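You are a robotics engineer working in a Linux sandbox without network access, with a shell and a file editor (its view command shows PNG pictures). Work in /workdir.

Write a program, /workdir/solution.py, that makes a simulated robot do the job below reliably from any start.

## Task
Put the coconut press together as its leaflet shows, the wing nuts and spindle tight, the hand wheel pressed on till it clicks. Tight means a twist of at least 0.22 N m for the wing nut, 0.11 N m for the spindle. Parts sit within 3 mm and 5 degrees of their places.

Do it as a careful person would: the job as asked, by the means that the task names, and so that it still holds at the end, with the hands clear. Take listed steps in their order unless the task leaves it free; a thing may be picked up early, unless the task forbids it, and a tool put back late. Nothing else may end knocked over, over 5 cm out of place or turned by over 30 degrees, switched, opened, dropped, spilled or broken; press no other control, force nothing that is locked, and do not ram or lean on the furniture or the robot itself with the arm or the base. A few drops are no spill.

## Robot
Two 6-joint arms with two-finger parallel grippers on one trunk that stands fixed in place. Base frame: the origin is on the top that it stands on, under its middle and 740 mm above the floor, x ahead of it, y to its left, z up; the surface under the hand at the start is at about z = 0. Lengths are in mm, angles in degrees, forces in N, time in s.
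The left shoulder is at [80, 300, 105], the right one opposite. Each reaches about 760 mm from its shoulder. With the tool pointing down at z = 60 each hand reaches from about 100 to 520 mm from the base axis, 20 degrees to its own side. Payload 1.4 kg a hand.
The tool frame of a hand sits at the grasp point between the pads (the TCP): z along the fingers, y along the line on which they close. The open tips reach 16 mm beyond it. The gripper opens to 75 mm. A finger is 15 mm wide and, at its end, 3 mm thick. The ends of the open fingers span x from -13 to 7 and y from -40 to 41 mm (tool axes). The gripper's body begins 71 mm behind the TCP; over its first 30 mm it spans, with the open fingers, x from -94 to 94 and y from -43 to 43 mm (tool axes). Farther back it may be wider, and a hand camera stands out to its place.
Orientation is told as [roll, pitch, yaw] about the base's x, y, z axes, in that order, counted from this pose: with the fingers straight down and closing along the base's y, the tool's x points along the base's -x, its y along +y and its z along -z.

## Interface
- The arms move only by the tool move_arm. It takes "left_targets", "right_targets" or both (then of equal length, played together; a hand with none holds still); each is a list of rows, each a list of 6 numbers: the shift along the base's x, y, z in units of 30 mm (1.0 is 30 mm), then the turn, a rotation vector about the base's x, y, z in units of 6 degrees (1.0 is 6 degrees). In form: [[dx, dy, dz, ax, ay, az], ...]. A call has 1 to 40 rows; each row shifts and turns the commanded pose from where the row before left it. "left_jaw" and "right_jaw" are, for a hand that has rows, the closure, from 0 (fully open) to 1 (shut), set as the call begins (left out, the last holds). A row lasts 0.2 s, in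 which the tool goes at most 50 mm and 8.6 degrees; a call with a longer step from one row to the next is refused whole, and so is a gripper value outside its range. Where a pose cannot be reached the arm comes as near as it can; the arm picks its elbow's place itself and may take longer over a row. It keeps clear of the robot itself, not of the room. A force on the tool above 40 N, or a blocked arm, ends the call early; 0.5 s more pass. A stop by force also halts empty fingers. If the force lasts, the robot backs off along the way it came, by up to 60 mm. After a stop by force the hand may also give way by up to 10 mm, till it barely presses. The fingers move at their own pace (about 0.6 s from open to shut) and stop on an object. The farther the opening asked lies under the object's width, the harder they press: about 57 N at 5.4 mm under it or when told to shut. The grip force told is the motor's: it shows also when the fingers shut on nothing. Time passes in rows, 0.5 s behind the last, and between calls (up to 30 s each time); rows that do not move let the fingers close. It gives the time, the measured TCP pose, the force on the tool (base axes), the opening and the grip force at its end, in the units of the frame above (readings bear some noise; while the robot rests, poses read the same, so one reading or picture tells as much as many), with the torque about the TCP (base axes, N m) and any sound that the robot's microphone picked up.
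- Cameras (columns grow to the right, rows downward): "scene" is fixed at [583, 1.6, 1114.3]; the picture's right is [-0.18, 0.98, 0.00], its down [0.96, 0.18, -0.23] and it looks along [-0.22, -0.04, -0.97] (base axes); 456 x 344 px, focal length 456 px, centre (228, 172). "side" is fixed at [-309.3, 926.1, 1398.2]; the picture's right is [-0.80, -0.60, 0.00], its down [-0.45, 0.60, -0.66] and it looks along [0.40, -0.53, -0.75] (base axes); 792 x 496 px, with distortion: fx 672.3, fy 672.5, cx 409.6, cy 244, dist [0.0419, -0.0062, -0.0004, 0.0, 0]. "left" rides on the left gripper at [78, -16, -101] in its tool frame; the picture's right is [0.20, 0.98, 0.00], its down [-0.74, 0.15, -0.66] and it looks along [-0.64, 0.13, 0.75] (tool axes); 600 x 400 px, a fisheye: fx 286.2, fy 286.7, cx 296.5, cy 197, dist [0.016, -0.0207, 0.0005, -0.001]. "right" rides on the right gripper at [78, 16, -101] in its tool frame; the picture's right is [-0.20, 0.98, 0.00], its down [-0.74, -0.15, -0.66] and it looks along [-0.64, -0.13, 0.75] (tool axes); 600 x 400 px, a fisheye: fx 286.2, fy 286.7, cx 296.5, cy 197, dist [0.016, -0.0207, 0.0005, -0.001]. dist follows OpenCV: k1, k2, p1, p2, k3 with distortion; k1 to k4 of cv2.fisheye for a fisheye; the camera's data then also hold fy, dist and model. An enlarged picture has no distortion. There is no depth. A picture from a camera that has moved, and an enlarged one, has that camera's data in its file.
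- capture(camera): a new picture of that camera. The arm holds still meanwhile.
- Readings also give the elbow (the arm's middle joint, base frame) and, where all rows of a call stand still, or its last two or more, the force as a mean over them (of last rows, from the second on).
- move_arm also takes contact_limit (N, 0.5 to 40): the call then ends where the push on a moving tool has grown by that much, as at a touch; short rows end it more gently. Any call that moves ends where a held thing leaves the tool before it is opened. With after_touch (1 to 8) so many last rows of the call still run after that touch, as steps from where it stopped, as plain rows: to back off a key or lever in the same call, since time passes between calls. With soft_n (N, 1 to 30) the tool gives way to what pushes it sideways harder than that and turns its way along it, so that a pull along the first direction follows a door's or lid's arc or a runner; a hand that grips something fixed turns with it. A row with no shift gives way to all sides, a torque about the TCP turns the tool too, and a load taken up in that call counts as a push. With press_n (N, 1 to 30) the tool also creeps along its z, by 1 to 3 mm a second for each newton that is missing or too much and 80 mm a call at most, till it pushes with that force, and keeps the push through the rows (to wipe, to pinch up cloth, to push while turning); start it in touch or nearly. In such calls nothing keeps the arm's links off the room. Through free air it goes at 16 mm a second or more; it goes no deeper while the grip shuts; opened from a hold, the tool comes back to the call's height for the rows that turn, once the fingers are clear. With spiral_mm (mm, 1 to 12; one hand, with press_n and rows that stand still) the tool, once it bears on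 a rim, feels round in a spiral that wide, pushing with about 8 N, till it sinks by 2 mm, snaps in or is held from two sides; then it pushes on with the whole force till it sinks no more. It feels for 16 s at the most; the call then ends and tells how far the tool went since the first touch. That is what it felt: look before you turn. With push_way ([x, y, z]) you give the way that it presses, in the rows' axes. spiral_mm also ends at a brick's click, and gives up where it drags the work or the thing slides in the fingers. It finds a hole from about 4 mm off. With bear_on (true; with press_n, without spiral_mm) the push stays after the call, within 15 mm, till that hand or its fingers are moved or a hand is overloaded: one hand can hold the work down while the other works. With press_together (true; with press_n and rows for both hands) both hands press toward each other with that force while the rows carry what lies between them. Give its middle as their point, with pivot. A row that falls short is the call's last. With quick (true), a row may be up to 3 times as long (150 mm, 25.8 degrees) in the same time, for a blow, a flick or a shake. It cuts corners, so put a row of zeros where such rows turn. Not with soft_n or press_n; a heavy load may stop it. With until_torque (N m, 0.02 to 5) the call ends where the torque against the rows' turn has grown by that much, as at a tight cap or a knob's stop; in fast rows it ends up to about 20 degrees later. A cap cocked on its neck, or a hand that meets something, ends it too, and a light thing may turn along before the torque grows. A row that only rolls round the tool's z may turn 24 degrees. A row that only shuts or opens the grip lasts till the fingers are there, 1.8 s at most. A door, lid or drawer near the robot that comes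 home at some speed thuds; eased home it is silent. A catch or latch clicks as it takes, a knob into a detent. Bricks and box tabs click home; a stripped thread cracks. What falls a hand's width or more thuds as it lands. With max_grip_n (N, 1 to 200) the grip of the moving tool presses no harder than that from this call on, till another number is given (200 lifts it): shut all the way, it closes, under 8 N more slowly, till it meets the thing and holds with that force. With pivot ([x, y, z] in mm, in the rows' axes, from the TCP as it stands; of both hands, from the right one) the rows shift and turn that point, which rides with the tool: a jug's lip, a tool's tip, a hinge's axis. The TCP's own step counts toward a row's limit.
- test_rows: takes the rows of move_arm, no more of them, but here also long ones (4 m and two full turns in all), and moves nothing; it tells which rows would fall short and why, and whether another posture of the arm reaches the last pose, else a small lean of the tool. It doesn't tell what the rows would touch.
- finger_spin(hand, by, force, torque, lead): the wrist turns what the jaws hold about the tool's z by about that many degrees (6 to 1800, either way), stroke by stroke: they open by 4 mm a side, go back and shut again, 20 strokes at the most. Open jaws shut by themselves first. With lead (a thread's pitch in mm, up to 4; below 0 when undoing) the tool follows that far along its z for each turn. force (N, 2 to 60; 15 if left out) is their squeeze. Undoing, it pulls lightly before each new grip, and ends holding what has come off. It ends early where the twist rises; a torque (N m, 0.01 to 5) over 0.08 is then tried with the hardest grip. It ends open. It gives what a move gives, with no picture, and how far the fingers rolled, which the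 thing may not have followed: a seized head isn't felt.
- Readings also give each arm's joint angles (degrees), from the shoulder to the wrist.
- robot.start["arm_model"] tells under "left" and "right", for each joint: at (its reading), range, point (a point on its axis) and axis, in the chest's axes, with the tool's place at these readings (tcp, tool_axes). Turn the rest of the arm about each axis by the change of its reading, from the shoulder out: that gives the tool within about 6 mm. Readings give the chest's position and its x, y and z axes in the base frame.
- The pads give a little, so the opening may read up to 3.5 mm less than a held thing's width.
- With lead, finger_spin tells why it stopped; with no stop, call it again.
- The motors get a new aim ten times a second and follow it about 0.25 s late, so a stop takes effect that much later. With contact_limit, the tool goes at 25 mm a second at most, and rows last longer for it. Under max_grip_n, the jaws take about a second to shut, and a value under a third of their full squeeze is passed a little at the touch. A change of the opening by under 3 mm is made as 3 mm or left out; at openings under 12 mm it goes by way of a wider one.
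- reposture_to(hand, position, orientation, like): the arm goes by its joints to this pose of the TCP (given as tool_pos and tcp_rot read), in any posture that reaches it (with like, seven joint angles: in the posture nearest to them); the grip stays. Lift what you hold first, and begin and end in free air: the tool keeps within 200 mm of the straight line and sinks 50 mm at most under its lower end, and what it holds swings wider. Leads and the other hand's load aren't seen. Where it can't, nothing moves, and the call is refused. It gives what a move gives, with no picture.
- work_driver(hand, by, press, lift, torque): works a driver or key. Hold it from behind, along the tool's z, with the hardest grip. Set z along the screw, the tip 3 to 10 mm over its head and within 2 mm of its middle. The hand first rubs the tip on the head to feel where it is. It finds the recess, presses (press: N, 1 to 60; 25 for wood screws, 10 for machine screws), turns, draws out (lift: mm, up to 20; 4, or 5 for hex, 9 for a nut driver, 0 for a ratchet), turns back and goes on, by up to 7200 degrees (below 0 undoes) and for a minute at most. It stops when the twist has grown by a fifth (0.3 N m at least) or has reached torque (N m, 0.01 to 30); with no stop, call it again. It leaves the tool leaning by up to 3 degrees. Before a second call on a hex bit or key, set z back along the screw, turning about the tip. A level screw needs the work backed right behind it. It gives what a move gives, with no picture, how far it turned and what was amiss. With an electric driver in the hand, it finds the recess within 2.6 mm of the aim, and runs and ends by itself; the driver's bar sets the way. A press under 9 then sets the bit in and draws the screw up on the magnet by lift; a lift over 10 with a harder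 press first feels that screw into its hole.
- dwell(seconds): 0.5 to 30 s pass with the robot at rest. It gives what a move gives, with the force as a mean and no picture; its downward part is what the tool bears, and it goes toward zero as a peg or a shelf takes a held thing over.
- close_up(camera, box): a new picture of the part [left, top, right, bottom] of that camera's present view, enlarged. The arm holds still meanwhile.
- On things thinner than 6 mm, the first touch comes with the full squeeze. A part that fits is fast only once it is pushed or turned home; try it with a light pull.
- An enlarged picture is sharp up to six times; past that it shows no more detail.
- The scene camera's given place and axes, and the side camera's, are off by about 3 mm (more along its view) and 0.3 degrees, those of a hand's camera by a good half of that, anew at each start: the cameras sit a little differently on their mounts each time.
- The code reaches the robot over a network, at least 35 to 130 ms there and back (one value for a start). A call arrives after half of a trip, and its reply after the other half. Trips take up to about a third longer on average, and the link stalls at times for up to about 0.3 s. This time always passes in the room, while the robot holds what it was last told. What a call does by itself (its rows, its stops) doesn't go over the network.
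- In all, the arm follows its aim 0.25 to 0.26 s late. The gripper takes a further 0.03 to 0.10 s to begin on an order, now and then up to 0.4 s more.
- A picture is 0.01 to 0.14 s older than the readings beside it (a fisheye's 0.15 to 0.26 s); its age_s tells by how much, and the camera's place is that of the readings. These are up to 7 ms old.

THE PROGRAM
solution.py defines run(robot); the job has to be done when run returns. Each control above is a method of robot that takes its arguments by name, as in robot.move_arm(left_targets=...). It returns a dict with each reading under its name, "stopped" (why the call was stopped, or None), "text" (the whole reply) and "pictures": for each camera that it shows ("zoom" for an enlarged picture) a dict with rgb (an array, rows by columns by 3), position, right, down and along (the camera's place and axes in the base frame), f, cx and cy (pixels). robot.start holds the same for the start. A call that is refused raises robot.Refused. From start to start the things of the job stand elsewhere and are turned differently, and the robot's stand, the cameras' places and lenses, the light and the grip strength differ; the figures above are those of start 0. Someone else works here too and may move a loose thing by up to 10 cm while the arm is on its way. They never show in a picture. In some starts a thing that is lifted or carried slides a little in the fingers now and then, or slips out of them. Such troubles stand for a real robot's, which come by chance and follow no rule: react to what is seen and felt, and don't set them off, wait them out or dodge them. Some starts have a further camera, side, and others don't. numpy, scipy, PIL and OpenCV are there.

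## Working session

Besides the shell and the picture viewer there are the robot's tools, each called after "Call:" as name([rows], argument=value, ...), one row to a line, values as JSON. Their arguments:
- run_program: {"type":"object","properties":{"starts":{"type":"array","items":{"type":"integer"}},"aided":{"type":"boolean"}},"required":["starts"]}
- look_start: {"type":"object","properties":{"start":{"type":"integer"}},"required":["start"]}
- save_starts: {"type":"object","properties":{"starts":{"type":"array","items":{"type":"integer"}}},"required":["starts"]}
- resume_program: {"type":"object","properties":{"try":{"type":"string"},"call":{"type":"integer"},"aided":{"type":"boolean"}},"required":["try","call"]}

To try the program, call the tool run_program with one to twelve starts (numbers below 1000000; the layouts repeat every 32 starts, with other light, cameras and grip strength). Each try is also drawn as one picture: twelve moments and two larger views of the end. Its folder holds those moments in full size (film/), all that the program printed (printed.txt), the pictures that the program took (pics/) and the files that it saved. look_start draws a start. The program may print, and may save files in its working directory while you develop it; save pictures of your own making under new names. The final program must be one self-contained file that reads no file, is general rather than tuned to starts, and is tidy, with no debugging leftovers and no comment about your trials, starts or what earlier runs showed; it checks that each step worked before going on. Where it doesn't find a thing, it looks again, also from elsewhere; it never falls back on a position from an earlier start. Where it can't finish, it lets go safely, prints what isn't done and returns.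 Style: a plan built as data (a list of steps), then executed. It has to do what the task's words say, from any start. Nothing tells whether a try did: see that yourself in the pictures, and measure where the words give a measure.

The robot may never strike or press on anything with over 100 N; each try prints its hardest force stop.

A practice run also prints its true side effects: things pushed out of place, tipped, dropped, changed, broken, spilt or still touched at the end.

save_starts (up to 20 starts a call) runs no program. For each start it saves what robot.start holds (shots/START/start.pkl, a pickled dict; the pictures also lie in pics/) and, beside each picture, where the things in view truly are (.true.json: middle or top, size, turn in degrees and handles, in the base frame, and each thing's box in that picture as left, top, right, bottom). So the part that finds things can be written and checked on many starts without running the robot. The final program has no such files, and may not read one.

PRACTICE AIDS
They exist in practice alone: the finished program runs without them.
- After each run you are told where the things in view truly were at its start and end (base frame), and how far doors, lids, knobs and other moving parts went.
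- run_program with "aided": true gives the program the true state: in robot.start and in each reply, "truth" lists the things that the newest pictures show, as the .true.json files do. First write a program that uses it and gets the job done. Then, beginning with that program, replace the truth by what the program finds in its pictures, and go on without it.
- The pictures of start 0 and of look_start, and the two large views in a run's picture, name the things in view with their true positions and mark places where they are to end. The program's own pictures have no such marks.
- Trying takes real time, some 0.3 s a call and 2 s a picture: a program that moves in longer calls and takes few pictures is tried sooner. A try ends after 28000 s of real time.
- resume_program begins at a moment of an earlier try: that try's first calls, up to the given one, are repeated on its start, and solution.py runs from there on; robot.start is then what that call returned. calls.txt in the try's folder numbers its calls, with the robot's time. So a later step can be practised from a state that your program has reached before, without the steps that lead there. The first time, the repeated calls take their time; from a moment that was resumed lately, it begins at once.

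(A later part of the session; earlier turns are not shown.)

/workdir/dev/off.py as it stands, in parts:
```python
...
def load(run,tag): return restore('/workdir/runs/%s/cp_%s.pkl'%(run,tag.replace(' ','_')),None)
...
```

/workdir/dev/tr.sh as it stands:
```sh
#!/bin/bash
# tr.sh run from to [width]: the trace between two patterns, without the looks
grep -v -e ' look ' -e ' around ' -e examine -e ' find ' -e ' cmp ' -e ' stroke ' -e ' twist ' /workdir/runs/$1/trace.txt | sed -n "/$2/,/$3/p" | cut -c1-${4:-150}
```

```bash
cd /workdir && python3 - <<'EOF'
import pickle,numpy as np
m=pickle.load(open('runs/034_start139/moves.pkl','rb'))
for n,name,k,r in m:
    tr=r.get('truth') or []
    L=[(t['name'],t['centre'],t['yaw']) for t in tr if 'leaflet' in t['name']]
    if L and n<380: print(n,r.get('time'),name,L)
for n,name,k,r in m:
    if 344<=n<=364 and name=='move_arm': print(n,r.get('time'),name,r.get('stopped'),r['right_tool_pos'],r['right_tcp_rot'],r['right_force'],r['right_finger_gap'],[ (t['name'][:14],t['centre']) for t in (r.get('truth') or []) if 'leaf' in t['name'] or 'cyl' in t['name']])
EOF
```

```text
7 14.7 move_arm [('press leaflet', [608.0, -290.0, 133.0], -89.0)]
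44 35.4 move_arm [('press leaflet', [608.0, -290.0, 133.0], -89.0)]
51 46.1 move_arm [('press leaflet', [608.0, -290.0, 133.0], -89.0)]
52 54.5 move_arm [('press leaflet', [608.0, -290.0, 133.0], -89.0)]
54 57.7 move_arm [('press leaflet', [608.0, -290.0, 133.0], -89.0)]
59 64.5 move_arm [('press leaflet', [608.0, -290.0, 133.0], -89.0)]
63 71.1 move_arm [('press leaflet', [608.0, -290.0, 133.0], -89.0)]
68 75.2 move_arm [('press leaflet', [608.0, -290.0, 133.0], -89.0)]
71 82.1 move_arm [('press leaflet', [608.0, -290.0, 133.0], -89.0)]
77 97.8 move_arm [('press leaflet', [608.0, -290.0, 133.0], -89.0)]
78 104.9 move_arm [('press leaflet', [608.0, -290.0, 133.0], -89.0)]
81 111.0 move_arm [('press leaflet', [608.0, -290.0, 133.0], -89.0)]
84 None test_rows [('press leaflet', [608.0, -290.0, 133.0], -89.0)]
85 113.4 move_arm [('press leaflet', [608.0, -290.0, 133.0], -89.0)]
87 115.3 move_arm [('press leaflet', [608.0, -290.0, 133.0], -89.0)]
89 117.6 move_arm [('press leaflet', [608.0, -290.0, 133.0], -89.0)]
90 119.6 move_arm [('press leaflet', [608.0, -290.0, 133.0], -89.0)]
92 124.4 move_arm [('press leaflet', [608.0, -290.0, 133.0], -89.0)]
98 127.8 move_arm [('press leaflet', [608.0, -290.0, 133.0], -89.0)]
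103 130.0 move_arm [('press leaflet', [608.0, -290.0, 133.0], -89.0)]
108 132.4 move_arm [('press leaflet', [608.0, -290.0, 133.0], -89.0)]
110 134.4 move_arm [('press leaflet', [608.0, -290.0, 133.0], -89.0)]
115 136.7 move_arm [('press leaflet', [608.0, -290.0, 133.0], -89.0)]
120 139.1 move_arm [('press leaflet', [608.0, -290.0, 133.0], -89.0)]
122 140.5 move_arm [('press leaflet', [608.0, -290.0, 133.0], -89.0)]
127 142.8 move_arm [('press leaflet', [608.0, -290.0, 133.0], -89.0)]
128 144.6 move_arm [('press leaflet', [608.0, -290.0, 133.0], -89.0)]
133 151.2 move_arm [('press leaflet', [608.0, -290.0, 133.0], -89.0)]
137 None test_rows [('press leaflet', [608.0, -290.0, 133.0], -89.0)]
138 154.7 move_arm [('press leaflet', [608.0, -290.0, 133.0], -89.0)]
140 156.6 move_arm [('press leaflet', [608.0, -290.0, 133.0], -89.0)]
142 158.0 move_arm [('press leaflet', [608.0, -290.0, 133.0], -89.0)]
143 160.0 move_arm [('press leaflet', [608.0, -290.0, 133.0], -89.0)]
144 162.1 move_arm [('press leaflet', [608.0, -290.0, 133.0], -89.0)]
146 170.2 move_arm [('press leaflet', [608.0, -290.0, 133.0], -89.0)]
152 173.2 move_arm [('press leaflet', [608.0, -290.0, 133.0], -89.0)]
157 175.6 move_arm [('press leaflet', [608.0, -290.0, 133.0], -89.0)]
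158 176.8 move_arm [('press leaflet', [608.0, -290.0, 133.0], -89.0)]
159 177.8 move_arm [('press leaflet', [608.0, -290.0, 133.0], -89.0)]
160 178.8 move_arm [('press leaflet', [608.0, -290.0, 133.0], -89.0)]
161 179.9 move_arm [('press leaflet', [608.0, -290.0, 133.0], -89.0)]
162 180.9 move_arm [('press leaflet', [608.0, -290.0, 133.0], -89.0)]
167 183.4 move_arm [('press leaflet', [608.0, -290.0, 133.0], -89.0)]
169 185.2 move_arm [('press leaflet', [608.0, -290.0, 133.0], -89.0)]
174 187.5 move_arm [('press leaflet', [608.0, -290.0, 133.0], -89.0)]
179 189.6 move_arm [('press leaflet', [608.0, -290.0, 133.0], -89.0)]
180 190.6 move_arm [('press leaflet', [608.0, -290.0, 133.0], -89.0)]
181 191.6 move_arm [('press leaflet', [608.0, -290.0, 133.0], -89.0)]
182 192.6 move_arm [('press leaflet', [608.0, -290.0, 133.0], -89.0)]
183 193.6 move_arm [('press leaflet', [608.0, -290.0, 133.0], -89.0)]
184 194.7 move_arm [('press leaflet', [608.0, -290.0, 133.0], -89.0)]
189 196.8 move_arm [('press leaflet', [608.0, -290.0, 133.0], -89.0)]
190 197.8 move_arm [('press leaflet', [608.0, -290.0, 133.0], -89.0)]
195 200.1 move_arm [('press leaflet', [608.0, -290.0, 133.0], -89.0)]
196 201.8 move_arm [('press leaflet', [608.0, -290.0, 133.0], -89.0)]
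213 245.4 move_arm [('press leaflet', [608.0, -290.0, 133.0], -89.0)]
219 248.5 move_arm [('press leaflet', [608.0, -290.0, 133.0], -89.0)]
224 250.7 move_arm [('press leaflet', [608.0, -290.0, 133.0], -89.0)]
229 253.2 move_arm [('press leaflet', [608.0, -290.0, 133.0], -89.0)]
231 254.7 move_arm [('press leaflet', [608.0, -290.0, 133.0], -89.0)]
236 256.8 move_arm [('press leaflet', [608.0, -290.0, 133.0], -89.0)]
237 258.4 move_arm [('press leaflet', [608.0, -290.0, 133.0], -89.0)]
263 311.1 move_arm [('press leaflet', [608.0, -290.0, 133.0], -89.0)]
278 337.6 move_arm [('press leaflet', [608.0, -290.0, 133.0], -89.0)]
291 359.1 move_arm [('press leaflet', [608.0, -290.0, 133.0], -89.0)]
297 363.2 move_arm [('press leaflet', [608.0, -290.0, 133.0], -89.0)]
302 365.7 move_arm [('press leaflet', [608.0, -290.0, 133.0], -89.0)]
307 368.2 move_arm [('press leaflet', [608.0, -290.0, 133.0], -89.0)]
308 369.4 move_arm [('press leaflet', [608.0, -290.0, 133.0], -89.0)]
313 373.9 move_arm [('press leaflet', [608.0, -290.0, 133.0], -89.0)]
315 376.0 move_arm [('press leaflet', [608.0, -290.0, 133.0], -89.0)]
320 378.2 move_arm [('press leaflet', [608.0, -290.0, 133.0], -89.0)]
325 380.9 move_arm [('press leaflet', [608.0, -290.0, 133.0], -89.0)]
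326 382.1 move_arm [('press leaflet', [608.0, -290.0, 133.0], -89.0)]
327 383.4 move_arm [('press leaflet', [608.0, -290.0, 133.0], -89.0)]
328 384.4 move_arm [('press leaflet', [608.0, -290.0, 133.0], -89.0)]
329 385.4 move_arm [('press leaflet', [608.0, -290.0, 133.0], -89.0)]
334 387.9 move_arm [('press leaflet', [608.0, -290.0, 133.0], -89.0)]
335 388.9 move_arm [('press leaflet', [608.0, -290.0, 133.0], -89.0)]
336 390.0 move_arm [('press leaflet', [608.0, -290.0, 133.0], -89.0)]
341 392.5 move_arm [('press leaflet', [608.0, -290.0, 133.0], -89.0)]
342 394.3 move_arm [('press leaflet', [608.0, -290.0, 133.0], -89.0)]
359 416.2 move_arm [('press leaflet', [608.0, -290.0, 133.0], -89.0)]
360 417.3 move_arm [('press leaflet', [644.0, -295.0, 133.0], -93.0)]
361 419.1 move_arm [('press leaflet', [644.0, -295.0, 133.0], -93.0)]
363 420.4 move_arm [('press leaflet', [644.0, -295.0, 133.0], -93.0)]
364 423.0 move_arm [('press leaflet', [644.0, -295.0, 133.0], -93.0)]
365 424.1 move_arm [('press leaflet', [644.0, -295.0, 133.0], -93.0)]
366 425.5 move_arm [('press leaflet', [644.0, -295.0, 133.0], -93.0)]
367 427.5 move_arm [('press leaflet', [644.0, -295.0, 133.0], -93.0)]
368 430.7 move_arm [('press leaflet', [644.0, -295.0, 133.0], -93.0)]
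369 436.5 move_arm [('press leaflet', [644.0, -295.0, 133.0], -93.0)]
372 439.3 move_arm [('press leaflet', [644.0, -295.0, 133.0], -93.0)]
375 444.0 move_arm [('press leaflet', [644.0, -295.0, 133.0], -93.0)]
378 449.3 move_arm [('press leaflet', [644.0, -295.0, 133.0], -93.0)]
346 401.1 move_arm None [465.5, 30.3, 141.0] [-5.4, -33.1, 77.8] [-10.0, -8.4, -5.3] 18.4 [('press cylinder', [510.0, 13.0, 44.0])]
350 403.5 move_arm None [461.5, 35.2, 122.9] [-5.5, -32.9, 78.4] [10.5, 6.8, 4.1] 18.4 [('press cylinder', [510.0, 13.0, 44.0])]
352 405.6 move_arm None [461.8, 35.6, 104.6] [-5.5, -32.8, 78.4] [11.6, 7.0, 3.9] 18.4 [('press cylinder', [510.0, 13.0, 44.0])]
354 407.1 move_arm None [459.3, 34.1, 103.1] [-5.7, -31.8, 78.4] [7.6, 4.6, 0.3] 18.4 [('press cylinder', [510.0, 13.0, 44.0])]
355 408.2 move_arm None [461.2, 34.7, 103.9] [-6.2, -32.1, 78.7] [8.1, 5.3, 1.9] 18.4 [('press cylinder', [510.0, 13.0, 44.0])]
356 410.3 move_arm None [461.5, 34.7, 103.9] [-6.3, -32.1, 78.8] [9.0, 5.4, 2.3] 3.2 [('press cylinder', [509.0, 12.0, 45.0])]
357 412.7 move_arm None [460.6, 33.7, 135.8] [-6.0, -31.8, 78.6] [-11.3, -8.3, -8.0] 3.2 [('press cylinder', [508.0, 11.0, 78.0])]
359 416.2 move_arm None [426.0, -196.5, 269.9] [-1.0, -36.7, 14.0] [7.9, 0.2, 3.8] 3.1 [('press cylinder', [441.0, -244.0, 210.0]), ('press leaflet', [608.0, -290.0, 133.0])]
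360 417.3 move_arm None [405.5, -202.6, 264.3] [-1.2, -35.8, 7.2] [6.0, 1.3, 5.8] 19.1 [('press cylinder', [524.0, -174.0, 67.0]), ('press leaflet', [644.0, -295.0, 133.0])]
361 419.1 move_arm None [405.3, -203.0, 263.7] [-1.2, -35.7, 7.0] [4.2, 0.8, 3.5] 0.0 [('press cylinder', [524.0, -174.0, 67.0]), ('press leaflet', [644.0, -295.0, 133.0])]
363 420.4 move_arm None [405.2, -203.0, 263.7] [-1.2, -35.7, 7.0] [3.4, -0.7, 2.8] 0.0 [('press cylinder', [524.0, -174.0, 67.0]), ('press leaflet', [644.0, -295.0, 133.0])]
364 423.0 move_arm None [405.1, -202.9, 263.7] [-1.2, -35.7, 7.0] [2.7, 0.1, 3.8] 0.0 [('press cylinder', [524.0, -174.0, 67.0]), ('press leaflet', [644.0, -295.0, 133.0])]
```

```bash
cd /workdir && dev/tr.sh 034_start139 'CHECKPOINT second' 'CHECKPOINT end' 200 | grep -v -e settle -e explore | head -60
```

```text
936 1286 CHECKPOINT second nut 936
936 1286 clutter [228.00 220.00 0.00] [564.00 620.00 90.00]
936 1286 choose second nut stand right 2.96 20.70 30.00 [386.49 -166.45 168.07]
948 1300 gripped second nut 18.70 38.20
950 1302 hold second nut 18.70 38.00 [0.15 1.24 -0.11 1.82 0.25 4.90]
952 1306 SOUND heard thud
954 1308 DROP second nut [437.62 -242.92 240.37] lies [522.00 -209.00 10.00] tilt 90 z [-8.00 28.00]
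954 1308 TROUBLE second nut injected drop drop:2836 < send:2829 < follow:1122 < glide:1154 < drive:1788 < go:1791
957 1313 lose second nut [427.78 -222.74 233.88]
963 1324 leads second nut [0.12 485.15 229.78 46.58 0.12 500.87 235.99 62.92 0.11 359.51 222.34 46.58 0.10 326.43 224.57 42.76 0.10 273.56 327.78 94.20 0.10 383.46 329.88 94.20]
975 1336 make out second nut [485.15 229.78 46.58] -0.15 [510.03 258.70 61.19] 105.13 [0.55 0.38 0.22 0.32] ov0944
987 1357 make out second nut [500.87 235.99 62.92] -0.17 [504.26 273.11 76.15] 170.17 [0.25 0.40 0.44 0.37] ov0945
999 1378 make out second nut [359.51 222.34 46.58] 0.47 [382.11 208.02 104.18] 85.89 [0.78 0.49 0.30 0.36] ov0946
1004 1407 leads second nut []
1008 1412 leads second nut []
1012 1419 leads second nut []
1013 1426 drag 87.32 [0.08 -0.44 0.77 1.91 0.03 1.15] [-5.90 5.40 -3.40]
1016 1426 leads second nut []
1018 1436 drag 71.16 [-4.49 0.44 -0.74 0.88 -5.80 0.52] [4.50 -0.40 4.10]
1020 1436 leads second nut [0.12 501.48 235.11 62.92 0.12 281.92 227.28 42.76 0.11 457.81 360.25 96.28 0.11 314.24 223.18 42.76 0.10 385.29 330.13 94.20 0.10 273.00 325.91 94.20]
1033 1451 make out second nut [281.92 227.28 42.76] 0.08 [290.95 252.07 35.91] 79.50 [0.69 0.40 0.45 0.51] ov0960
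1045 1475 make out second nut [457.81 360.25 96.28] 0.01 [486.29 400.39 89.34] 88.93 [0.66 0.43 0.12 0.26] ov0961
1049 1495 leads second nut [0.12 457.56 245.81 97.28 0.12 473.10 283.64 97.28 0.11 459.19 360.39 97.28]
1061 1503 make out second nut [457.56 245.81 97.28] -0.02 [517.03 260.44 35.33] 116.38 [0.48 0.47 0.26 0.54] ov0962
1073 1527 make out second nut [473.10 283.64 97.28] 0.15 [520.21 237.81 57.06] 91.99 [0.67 0.34] ov0963
1085 1551 make out second nut [459.19 360.39 97.28] 0.08 [437.00 275.65 210.48] 88.25 [0.56 0.48 0.32] ov0964
1090 1582 leads second nut []
1095 1597 leads second nut [0.11 522.64 393.15 97.21 0.10 352.72 353.32 97.21 0.10 522.71 307.68 97.21]
1107 1604 make out second nut [522.64 393.15 97.21] 0.35 [561.43 470.24 64.23] 68.31 [0.63 0.48 0.32] ov0970
1119 1628 make out second nut [352.72 353.32 97.21] 0.63 [381.23 326.81 102.58] 82.19 [0.78 0.44 0.28 0.45] ov0971
1131 1652 make out second nut [522.71 307.68 97.21] -0.07 [515.23 314.46 71.72] 91.81 [0.42 0.58 0.23 0.41] ov0972
1135 1673 leads second nut [0.07 316.21 -277.53 73.30 0.06 331.30 -198.34 61.65 0.06 124.00 281.12 144.20]
1148 1694 make out second nut [316.21 -277.53 73.30] 0.62 [316.69 -258.42 105.73] 87.14 [0.56 0.81 0.43 0.33] ov0990
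1160 1718 make out second nut [331.30 -198.34 61.65] 0.09 [361.34 -227.32 140.27] 102.56 [0.55 0.48 0.52] ov1003
1172 1743 make out second nut [124.00 281.12 144.20] 0.05 [89.27 271.70 145.60] 82.00 [0.53 0.83] ov1004
1173 1761 TROUBLE second nut the left arm fell short send:1092 < send:2830 < follow:1122 < glide:1154 < drive:1788 < park:1810
1177 1769 leads second nut [0.12 501.84 236.84 62.92 0.12 485.64 228.87 50.41 0.11 353.16 222.96 46.58 0.11 283.80 228.60 42.76 0.10 273.31 327.61 94.20 0.10 380.19 329.98 94.20]
1182 1779 drag 25.82 [-0.01 -0.33 1.28 -1.74 0.16 -0.97] [-7.30 -0.90 -4.70]
1189 1782 make out second nut [501.84 236.84 62.92] -0.20 [520.17 242.29 48.75] 91.52 [0.64 0.31 0.25 0.18] ov1005
1201 1806 make out second nut [485.64 228.87 50.41] -0.18 [511.64 236.04 71.00] 99.17 [0.59 0.52 0.12 0.53] ov1006
1213 1828 make out second nut [353.16 222.96 46.58] 0.70 [389.21 209.88 101.26] 94.57 [0.79 0.44 0.34 0.45] ov1007
1215 1857 drag 54.52 [0.16 1.33 -2.48 2.37 0.26 0.04] [-14.10 6.50 -4.90]
1218 1857 leads second nut []
1223 1870 leads second nut []
1228 1884 leads second nut [0.06 441.06 -313.45 65.92]
1240 1892 make out second nut [441.06 -313.45 65.92] 0.74 [427.94 -301.43 82.28] 96.10 [0.73 0.52 0.42] ov1028
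1244 1913 leads second nut []
1248 1925 leads second nut [0.12 279.00 228.11 42.76 0.12 328.85 224.04 42.76 0.12 500.51 236.06 62.92 0.11 453.04 357.61 96.28 0.10 383.10 330.08 94.21 0.10 273.02 325.84 94.21]
1261 1941 make out second nut [279.00 228.11 42.76] 0.18 [294.11 258.39 18.41] 94.98 [0.71 0.57 0.42 0.38] ov1032
1273 1962 make out second nut [328.85 224.04 42.76] 0.19 [257.05 230.81 70.71] 137.66 [0.70 0.35 0.29] ov1033
1277 1980 leads second nut [0.11 527.02 287.79 96.41 0.10 424.94 324.36 97.30 0.10 522.54 247.80 84.04]
1289 1987 make out second nut [527.02 287.79 96.41] 0.37 [520.86 221.53 41.42] 91.11 [0.61 0.37] ov1034
1301 2009 make out second nut [424.94 324.36 97.30] 1.11 [382.56 321.88 109.26] 84.11 [0.78 0.53 0.43] ov1035
1313 2029 make out second nut [522.54 247.80 84.04] -0.11 [483.00 180.60 65.29] 46.69 [0.51 0.19] ov1036
1318 2058 leads second nut []
1322 2064 leads second nut []
1327 2079 leads second nut [0.07 241.94 330.31 86.45 0.07 224.50 287.89 33.61 0.07 237.46 305.21 73.64]
1339 2090 make out second nut [241.94 330.31 86.45] 0.78 [301.30 329.27 103.29] 84.36 [0.76 0.66 0.36 0.21] ov1050
1351 2112 make out second nut [224.50 287.89 33.61] 0.18 [267.54 221.11 134.87] 103.87 [0.70 0.52] ov1053
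1363 2138 make out second nut [237.46 305.21 73.64] 0.34 [304.80 321.80 117.85] 70.47 [0.57 0.47] ov1054
```

View /workdir/runs/034_start139/film.png

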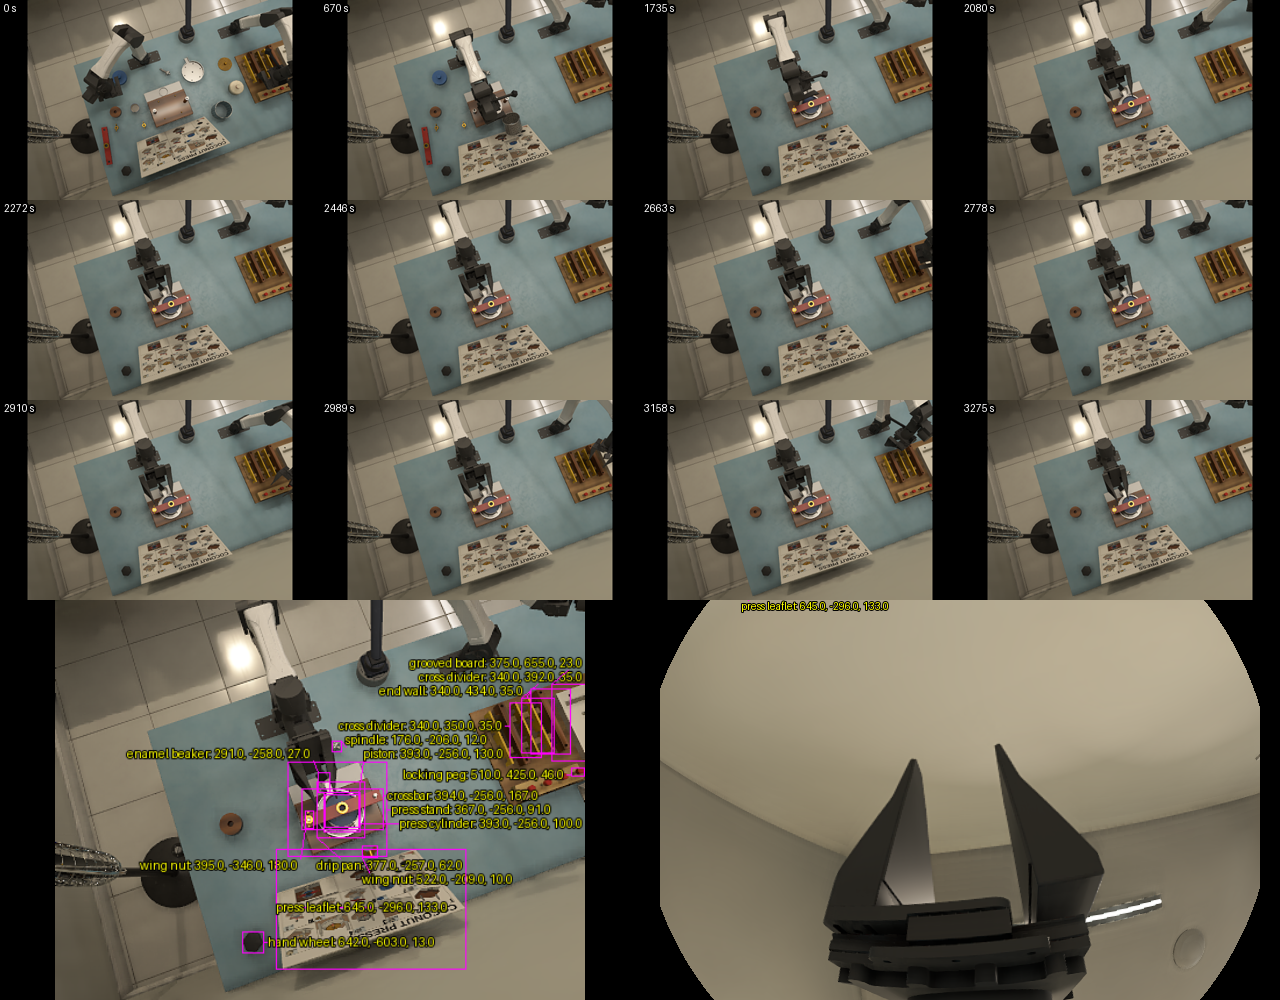

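```bash
cd /workdir && cat src/00_head.py && grep -n "class Trouble" -A6 src/*.py && grep -n "MISHAPS" src/*.py | head -3 && cat dev/sub.py && cat src/50_arm.py
```

```text
import collections
import copy
import functools
import itertools

import cv2
import numpy as np
from scipy import ndimage
from scipy.sparse.csgraph import dijkstra
from scipy.spatial import ConvexHull

src/40_belief.py:3:class Trouble(Exception):
src/40_belief.py-4-    """A step went wrong in a way that another try may mend."""
src/40_belief.py-5-
src/40_belief.py-6-
src/40_belief.py-7-MISHAPS = (Trouble, ValueError, IndexError, RuntimeError, cv2.error)
src/40_belief.py-8-
src/40_belief.py-9-
src/40_belief.py:7:MISHAPS = (Trouble, ValueError, IndexError, RuntimeError, cv2.error)
src/90_main.py:26:            except MISHAPS as trouble:
src/90_main.py:63:            except MISHAPS as trouble:
def sub(f,a,b,n=1):
    f='/workdir/src/'+f if '/' not in f else f
    s=open(f).read(); assert s.count(a)>=1,(f,a); open(f,'w').write(s.replace(a,b,n))
# ---------------------------------------------------------------- the arms

LINKS, BEND, TCP = np.array([264.0, 252.25, 73.98]), 13.755, np.array([44.0, 0.0, 166.33])
LOW, HIGH = np.array([-145, -88, 25, -88, -88, -118.0]), np.array([145, 118, 175, 88, 88, 118.0])
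OPENING, DOWN = 75.0, np.diag([-1.0, 1, -1])
REST = np.array([0, -45, 135, -25, 0, 0.0])
PARKED = {"left": REST + [45, 0, 0, 0, 0, 0], "right": REST}


def chain(q, base, links=LINKS):
    """Tool frames, wrist frames and the places of shoulder, elbow and wrist hinge, for joint angles q.

    The joints are: turn of the arm, shoulder, elbow, wrist pitch, wrist side, roll.
    """
    swing = spin(2, q[..., 0])
    pitch = [q[..., 1], q[..., 1] + q[..., 2] - BEND, q[..., 1] + q[..., 2] + q[..., 3]]
    points = [base + 20 * swing[..., 0]]
    for angle, length in zip(pitch, links):
        R = swing @ spin(1, angle)
        points.append(points[-1] + length * R[..., 2])
    tool = R @ spin(0, q[..., 4]) @ spin(2, q[..., 5])
    return frame(points[3] + tool @ TCP, tool), frame(points[3], R), points[:3]


def joints_for(T, base):
    """Joint angles for tool frames; NaN where they are out of reach."""
    W = T[..., :3, 3] - T[..., :3, :3] @ TCP - base
    swing = np.degrees(np.arctan2(W[..., 1], W[..., 0]))
    M = spin(2, -swing) @ T[..., :3, :3]
    pitch = (np.arctan2(M[..., 0, 2], M[..., 2, 2]) + np.pi / 2) % (2 * np.pi) - np.pi / 2
    r = np.hypot(W[..., 0], W[..., 1]) - 20 - LINKS[2] * np.sin(pitch)
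    z = W[..., 2] - LINKS[2] * np.cos(pitch)
    with np.errstate(invalid="ignore"):
        bend = np.arccos((r * r + z * z - LINKS[0] ** 2 - LINKS[1] ** 2) / (2 * LINKS[0] * LINKS[1]))
    lean = np.arctan2(r, z) - np.arctan2(LINKS[1] * np.sin(bend), LINKS[0] + LINKS[1] * np.cos(bend))
    lean, bend, pitch = np.degrees([lean, bend, pitch])
    return np.stack([swing, lean, bend + BEND, pitch - lean - bend - BEND,
                     np.degrees(np.arcsin(-M[..., 1, 2].clip(-1, 1))),
                     np.degrees(np.arctan2(M[..., 1, 0], M[..., 1, 1]))], -1)


class Drag:
    """How far the motors' aims have to lead the joints, for friction and for the load in the hand.

    The state holds corrections to the width and to the middle of each joint's dead band,
    the offset of the robot's own commanded pose from the aim, and the load in kg.
    """
    BAND, BAND_PER_TORQUE = np.array([0.46, 0.5, 0.47, 1.05, 1.01, 0.8]), np.array([0, 0.15, 0.14, 0.26, 0.29, 0])
    DROOP, STIFFNESS = np.array([0, 0.02, 0.04, 0.06, 0, 0]), np.array([100, 100, 90, 8, 8, 8.0])
    DRIFT = np.repeat([0.005, 0.03, 0.12, 0.02, 0], [6, 6, 3, 3, 1])

    def __init__(self, arm):
        self.arm, self.x = arm, np.zeros(19)
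        self.P = np.diag(np.repeat([0.12, 0.12, 0.6, 0.15, 0], [6, 6, 3, 3, 1]) ** 2)

    def model(self, q, way):
        """The usual lead of joints that turn that way at q, and how it depends on the state."""
        torques, J = self.arm.weight_torques(*q), self.arm.levers(q)[1]
        usual = way * (self.BAND + self.BAND_PER_TORQUE * np.abs(torques)) - self.DROOP * torques
        return usual, np.c_[np.diag(way), np.eye(6), inv(np.vstack([np.radians(J[:3]), J[3:]])), self.give(q, 9.81 * Z)]

    def give(self, q, force, point=np.zeros(3)):
        """The further lead at which a point of the tool exerts a force."""
        T, J = self.arm.levers(q)
        return np.degrees(J.T @ np.r_[force, np.cross(T[:3, :3] @ point, force)] / 1000 / self.STIFFNESS)

    def lead(self, q, way):
        usual, H = self.model(q, way * np.ones(6))
        return usual + H @ self.x

    def band(self, q, share=1.0):
        return self.lead(q, -share), self.lead(q, share)

    def reset(self, at, value, sigma):
        self.x[at], self.P[at], self.P[:, at] = value, 0, 0
        self.P[at, at] = np.square(sigma)

    def carry(self, load):
        self.reset(18, load, load)

    def learn(self, q, way, lead):
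        """Take in the lead with which the joints that were turned have come to rest in free air."""
        self.P += np.diag(self.DRIFT ** 2)
        H, miss = self.model(q, way)[1][way != 0], (lead - self.lead(q, way))[way != 0]
        surprise = miss @ np.linalg.solve(H @ self.P @ H.T + 0.23 ** 2 * np.eye(len(miss)), miss)
        trace("drag", surprise, miss, self.arm.force) if surprise > 25 else None
        if surprise > 45 and np.linalg.norm(self.arm.force) < 10:      # the robot has bent the path round itself
            self.P[12:18, 12:18] += np.diag(np.repeat([7, 2.5], 3) ** 2)
        spread = H @ self.P @ H.T
        noise = np.maximum(0.23 ** 2, miss ** 2 / 5 - np.diag(spread))
        gain = self.P @ H.T @ inv(spread + np.diag(noise))
        self.x, self.P = self.x + gain @ miss, self.P - gain @ H @ self.P
        aim = joints_for(nudge(chain(self.arm.aim, self.arm.base)[0], -self.x[12:18]), self.arm.base)
        if not np.isnan(aim).any():
            self.arm.aim, self.x[12:18] = aim, 0


class Arm:
    """One arm: where its tool truly is, and moves that allow for the friction in its soft joints."""
    ERRORS = np.r_[1, 1.5, 1.5, 2.5, 2.5, 2.5,                 # zero points of the joints
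                   0.02, 0.08, 0.08, 0.4, 0.4, 0.2,            # sag per N m
                   0.06, 0.03, 0.03, 0.05, 0.06, 0.06,         # backlash
                   4, 3, 2, 0.3, 0.5, 0.01,                    # place of the base
                   1.2, 1.2, 0.8]                              # link lengths
    BACKLASH = np.array([0.13, 0.02, 0.01, 0.05, 0.14, 0.1])
    WANDER = np.array([0.6, 0.6, 0.6, 0.13, 0.13, 0.13])
    JERK = np.array([0.07, 0.2, 0.25, 0.15, 0.13, 0.13])       # scatter of a small step

    def __init__(self, robot, name, belief):
        self.robot, self.name, self.belief = robot, name, belief
        axes = robot.start["arm_model"][name]["point"]
        self.base = np.array(robot.start["chest position"]) + [axes[0][0], axes[0][1], axes[1][2]]
        self.keys = [name + " joints", name + " wander"]
        belief.restart(self.keys[0], self.ERRORS)
        belief.restart(self.keys[1], self.WANDER)
        self.slack, self.q, self.other, self.calibrated = np.zeros(6), None, None, False
        self.held, self.width, self.opening, self.heard = None, 0.0, OPENING, ""
        self.barred = []                                               # tool poses that did not work
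        self.read(robot.start)
        self.aim, self.drag = self.q.copy(), Drag(self)
        self.camera = Thing(belief, name).put(inv(self.told) @ View(robot.start["pictures"][name]).pose,
                                              [1.8, 1.8, 1.8, 0.22, 0.22, 0.22], self)
        eye, along = self.camera.local[:3, 3], self.camera.local[:3, 2]
        self.camera_balls = np.vstack([row_of_balls((-15, 0, -120), eye - 15 * along, 8, 7),
                                       [(*(eye - 10 * along), 20)]])

    def read(self, reply):
        get = lambda key: reply[f"{self.name}_{key}"]
        roll, pitch, yaw = get("tcp_rot")
        self.told = frame(get("tool_pos"), spin(2, yaw) @ spin(1, pitch) @ spin(0, roll) @ DOWN)
        self.gap, self.squeeze = get("finger_gap"), get("grip_force")
        self.force = np.array(reply.get(self.name + "_mean force", get("force")))
        self.torque, self.reply = np.array(get("ft_torque")), reply
        self.heard += str(reply.get("heard", ""))
        self.passed(joints_for(self.told, self.base))

    def passed(self, q):
        if self.q is not None:
            self.slack = (self.slack + (q - self.q) / 0.2).clip(-1, 1)
            keep = np.exp(-(np.abs(q - self.q) @ [6, 6, 5, 4, 3, 1.5]) / 200)
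            self.belief.loosen(self.keys[1], self.WANDER * np.sqrt(1 - keep ** 2), keep)
        self.q = q

    def levers(self, q):
        """Tool frame, and its motion per radian of each joint (6 x 6; mm and radians)."""
        T, wrist, (shoulder, elbow, hinge) = chain(q, self.base)
        axes = np.array([Z, wrist[:3, 1], wrist[:3, 1], wrist[:3, 1], wrist[:3, 0], T[:3, 2]])
        pivots = np.array([self.base, shoulder, elbow, hinge, wrist[:3, 3], wrist[:3, 3]])
        return T, np.vstack([np.cross(axes, T[:3, 3] - pivots).T, axes.T])

    @functools.lru_cache(8)
    def weight_torques(self, *q):
        T, J = self.levers(np.array(q))
        down = np.array([0, 0, -0.00981])
        torques = J.T @ np.r_[down, np.cross(T[:3, :3] @ [-35, 0, -110], down)]
        upper, fore = np.sin(np.radians([q[1], q[1] + q[2] - BEND]))
        return torques + [0, 1.67 * fore + 4.5 * upper, 1.67 * fore, 0, 0, 0]

    def pose(self, q=None):
        """Where the tool truly is when the motors read q."""
        q, e = self.q if q is None else q, self.belief[self.keys[0]]
        bent = q + e[:6] + e[6:12] * self.weight_torques(*q) - (self.BACKLASH + e[12:18]) * self.slack
        T = chain(bent, np.zeros(3), LINKS + e[24:])[0]
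        return nudge(frame(self.base + e[18:21], rot(e[21:24])) @ T, self.belief[self.keys[1]])

    def readings_for(self, T):
        """The motor readings at which the tool truly is at T."""
        q = joints_for(T, self.base)
        for _ in range(4):
            if np.isnan(q).any():
                raise Trouble("out of reach")
            q = joints_for(nudge(chain(q, self.base)[0], between(self.pose(q), T)), self.base)
        if np.isnan(q).any():
            raise Trouble("out of reach")
        return q

    @property
    def bias(self):
        """True joint angles less the readings."""
        return self.belief[self.keys[0]][:6]

    def joints(self):
        """The true joint angles."""
        q = joints_for(self.pose(), self.base)
        return self.q + self.bias if np.isnan(q).any() else q

    def ease(self, q):
        """How far true joint angles stay from their limits, in degrees (NaN counts as far beyond)."""
        wrist = chain(q, self.base)[1][..., :2, 3] - self.base[:2]
        room = np.minimum(q - self.bias - LOW, HIGH - q + self.bias).min(-1)
        return np.nan_to_num(np.minimum(room, (np.linalg.norm(wrist, axis=-1) - 90) / 4), nan=-99)

    def headroom(self, tool, up=Z):
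        """How far the tool can go straight up from a frame."""
        lifts = np.arange(5, 125, 5)
        return 5.0 * np.argmin(np.r_[self.ease(joints_for(shifted(tool, np.outer(lifts, up)), self.base)) > 1, False])

    def hand(self, gap):
        return np.vstack([hand_balls(gap), self.camera_balls])

    def balls(self, q, gap):
        """The bulk of the arm for true joint angles q (one set or many); the last two are at the shoulder."""
        tool, wrist, (shoulder, elbow, hinge) = chain(q, self.base)
        links = [np.concatenate([a + (b - a) * t, np.full(a.shape[:-1] + (1,), 46)], -1)
                 for a, b in ((elbow, hinge), (shoulder, elbow)) for t in (1, 0.8, 0.6, 0.4, 0.2)]
        return np.concatenate([placed(tool, self.hand(gap)), placed(wrist, WRIST_BALLS), np.stack(links, -2)], -2)

    def bulk(self):
        """The bulk of the arm as it stands."""
        return self.balls(self.joints(), self.gap)

    def rows(self, aims):
        rows = []
        for last, aim in zip([self.aim, *aims], aims):
            for count in itertools.count(1):
                poses = chain(np.linspace(last, aim, count + 1), self.base)[0]
                steps = np.array([between(a, b) for a, b in zip(poses, poses[1:])])
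                if (np.linalg.norm(steps.reshape(-1, 2, 3), axis=2) < [48, 8.4]).all():
                    break
            rows += (steps / [30, 30, 30, 6, 6, 6]).tolist()
        return rows

    def reaches(self, path):
        """Will the robot let the arm go through these readings, and on by the lead at their end?"""
        lead = self.drag.lead(path[-1], np.sign(path[-1] - self.q))
        rows = self.rows([*path, path[-1] + lead])[:40]
        return "short" not in self.robot.test_rows(**{self.name + "_targets": rows})["text"]

    def send(self, aims, gap=None, **options):
        """Play the motors' aims, one for each row; false if the robot stopped the move."""
        aims = np.clip(aims, LOW + 0.3, HIGH - 0.3)
        rows = self.rows(aims)
        if gap is not None:
            options[self.name + "_jaw"] = float(np.clip(1 - gap / OPENING, 0, 1))
        for start in range(0, len(rows), 40):
            try:
                self.read(self.robot.move_arm(**{self.name + "_targets": rows[start:start + 40]}, **options))
            except self.robot.Refused as refusal:
                raise Trouble(f"the robot refused a move: {refusal}")
            if self.reply["stopped"]:
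                trace("stopped", self.reply["stopped"])
                for arm in (self, self.other):
                    arm.halted(self.reply)
                return False
            if "out of reach" in self.reply["text"]:
                self.halted(self.reply)
                raise Trouble(f"the {self.name} arm fell short")
        self.aim = aims[-1]
        return True

    def halted(self, reply):
        """After a stop the robot aims both arms at where they stand."""
        self.drag.reset(np.arange(12, 18), 0, np.repeat([3, 0.8] if reply is self.reply else [0.6, 0.15], 3))
        self.read(reply)
        self.aim = self.q.copy()

    def follow(self, path, pace=36, wait=0, still=1, free=True, **options):
        """Move through the readings in path at pace (mm a row), each aim leading its joint by the friction.

        A move through free air also shows how large that lead has to be.
        """
        path = np.vstack([self.q, path])
        run = np.r_[0, np.cumsum(np.abs(np.diff(path, axis=0) * [7, 7, 6, 5, 5, 5]).max(1))]
        left, marks = 0.0, []
        while left < run[-1] - 0.5 or not marks:
            marks.insert(0, run[-1] - left)
            left += min(pace, 2.5 + 0.9 * left, 6 + 0.8 * (run[-1] - left))
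        aims, last, turned_at, way = [], self.q, self.q, np.zeros(6)
        offset = (self.aim - self.q).clip(*self.drag.band(self.q, 1.2))
        for point in np.array([np.interp(marks, run, path[:, j]) for j in range(6)]).T:
            moving = np.abs(point - last) > 0.04
            now = np.where(moving, np.sign(point - last), way)
            turned_at, last, way = np.where(now != way, last, turned_at), np.where(moving, point, last), now
            offset = np.where(moving, self.drag.lead(point, way), offset)
            aims.append(last + offset)
        self.passed(turned_at)
        done = self.send([self.aim] * wait + aims + aims[-1:] * still, **options)
        if done and free:
            self.drag.learn(self.q, way * (np.abs(last - turned_at) > 0.25), self.aim - self.q)
        return done

    def correction(self, goal, point, tolerance):
        """The joint step that best takes the tool to goal, judged at a point of the tool; and how far off it is.

        Each joint that moves adds a jerk of its own, so only those move that do more good than harm.
        """
        T, J = self.levers(self.q)
        lever, now = T[:3, :3] @ point, self.pose()
        J = np.vstack([np.radians(J[:3] + np.cross(J[3:].T, lever).T), J[3:]]) / tolerance[:, None]
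        miss = np.r_[apply(goal, point) - apply(now, point), between(now, goal)[3:]] / tolerance
        choices = []
        for moved in itertools.product((0, 1), repeat=6):
            A = J * moved
            step = np.linalg.solve(A.T @ A + 0.02 * np.eye(6), A.T @ miss)
            jerk = self.JERK * np.where(step * (self.aim - self.q) > 0, 1, 1.4)
            choices.append((((miss - A @ step) ** 2).sum() + ((A * jerk) ** 2).sum() * 0.7, *step))
        return np.array(min(choices)[1:]), np.abs(miss).max()

    def settle(self, goal, point, tolerance, tries=6):
        """Correct the tool's pose in free air; gives the number of steps, and the miss in multiples of tolerance."""
        for count in range(tries + 1):
            step, off = self.correction(goal, point, np.array(tolerance))
            if off < 1 or not step.any() or count == tries:
                trace("settle", count, np.r_[apply(goal, point) - apply(self.pose(), point), between(self.pose(), goal)[3:]])
                return count, off
            self.glide(self.q + step, pace=10)

    def glide(self, path, **options):
        if not self.follow(path, **options):
            raise Trouble("the arm was stopped: " + self.reply["stopped"])

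    def line(self, goal, spacing=15):
        """Readings along the straight way from here to goal."""
        start, way = self.pose(), between(self.pose(), goal)
        count = int(max(np.linalg.norm(way[:3]) / spacing, np.linalg.norm(way[3:]) / 10)) + 1
        return [self.readings_for(nudge(start, way * (k + 1) / count)) for k in range(count)]

    def push(self, q, force, point):
        """Press down with a point of the tool that rests at the readings q; false if the robot stopped the move.

        Where the soft wrist cannot give that much, the push slants away from it.
        """
        T, _, (_, _, hinge) = chain(q, self.base)
        away = unit((apply(T, point) - hinge) * [1, 1, 0])
        for slant in np.arange(0, 0.4, 0.02):
            aim = q + self.drag.lead(q, 0) + self.drag.give(q, force * (slant * away - Z), point)
            if aim[3] < min(HIGH[3], q[3] + 20):
                break
        return self.send([*np.linspace(self.aim, aim, 4)[1:], aim, aim])

    def jaws(self, gap, rows=2, **options):
        """Set the fingers, with the arm at ease."""
        return self.send([self.q + (self.aim - self.q).clip(*self.drag.band(self.q, 0.7))] * rows, gap, **options)
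```

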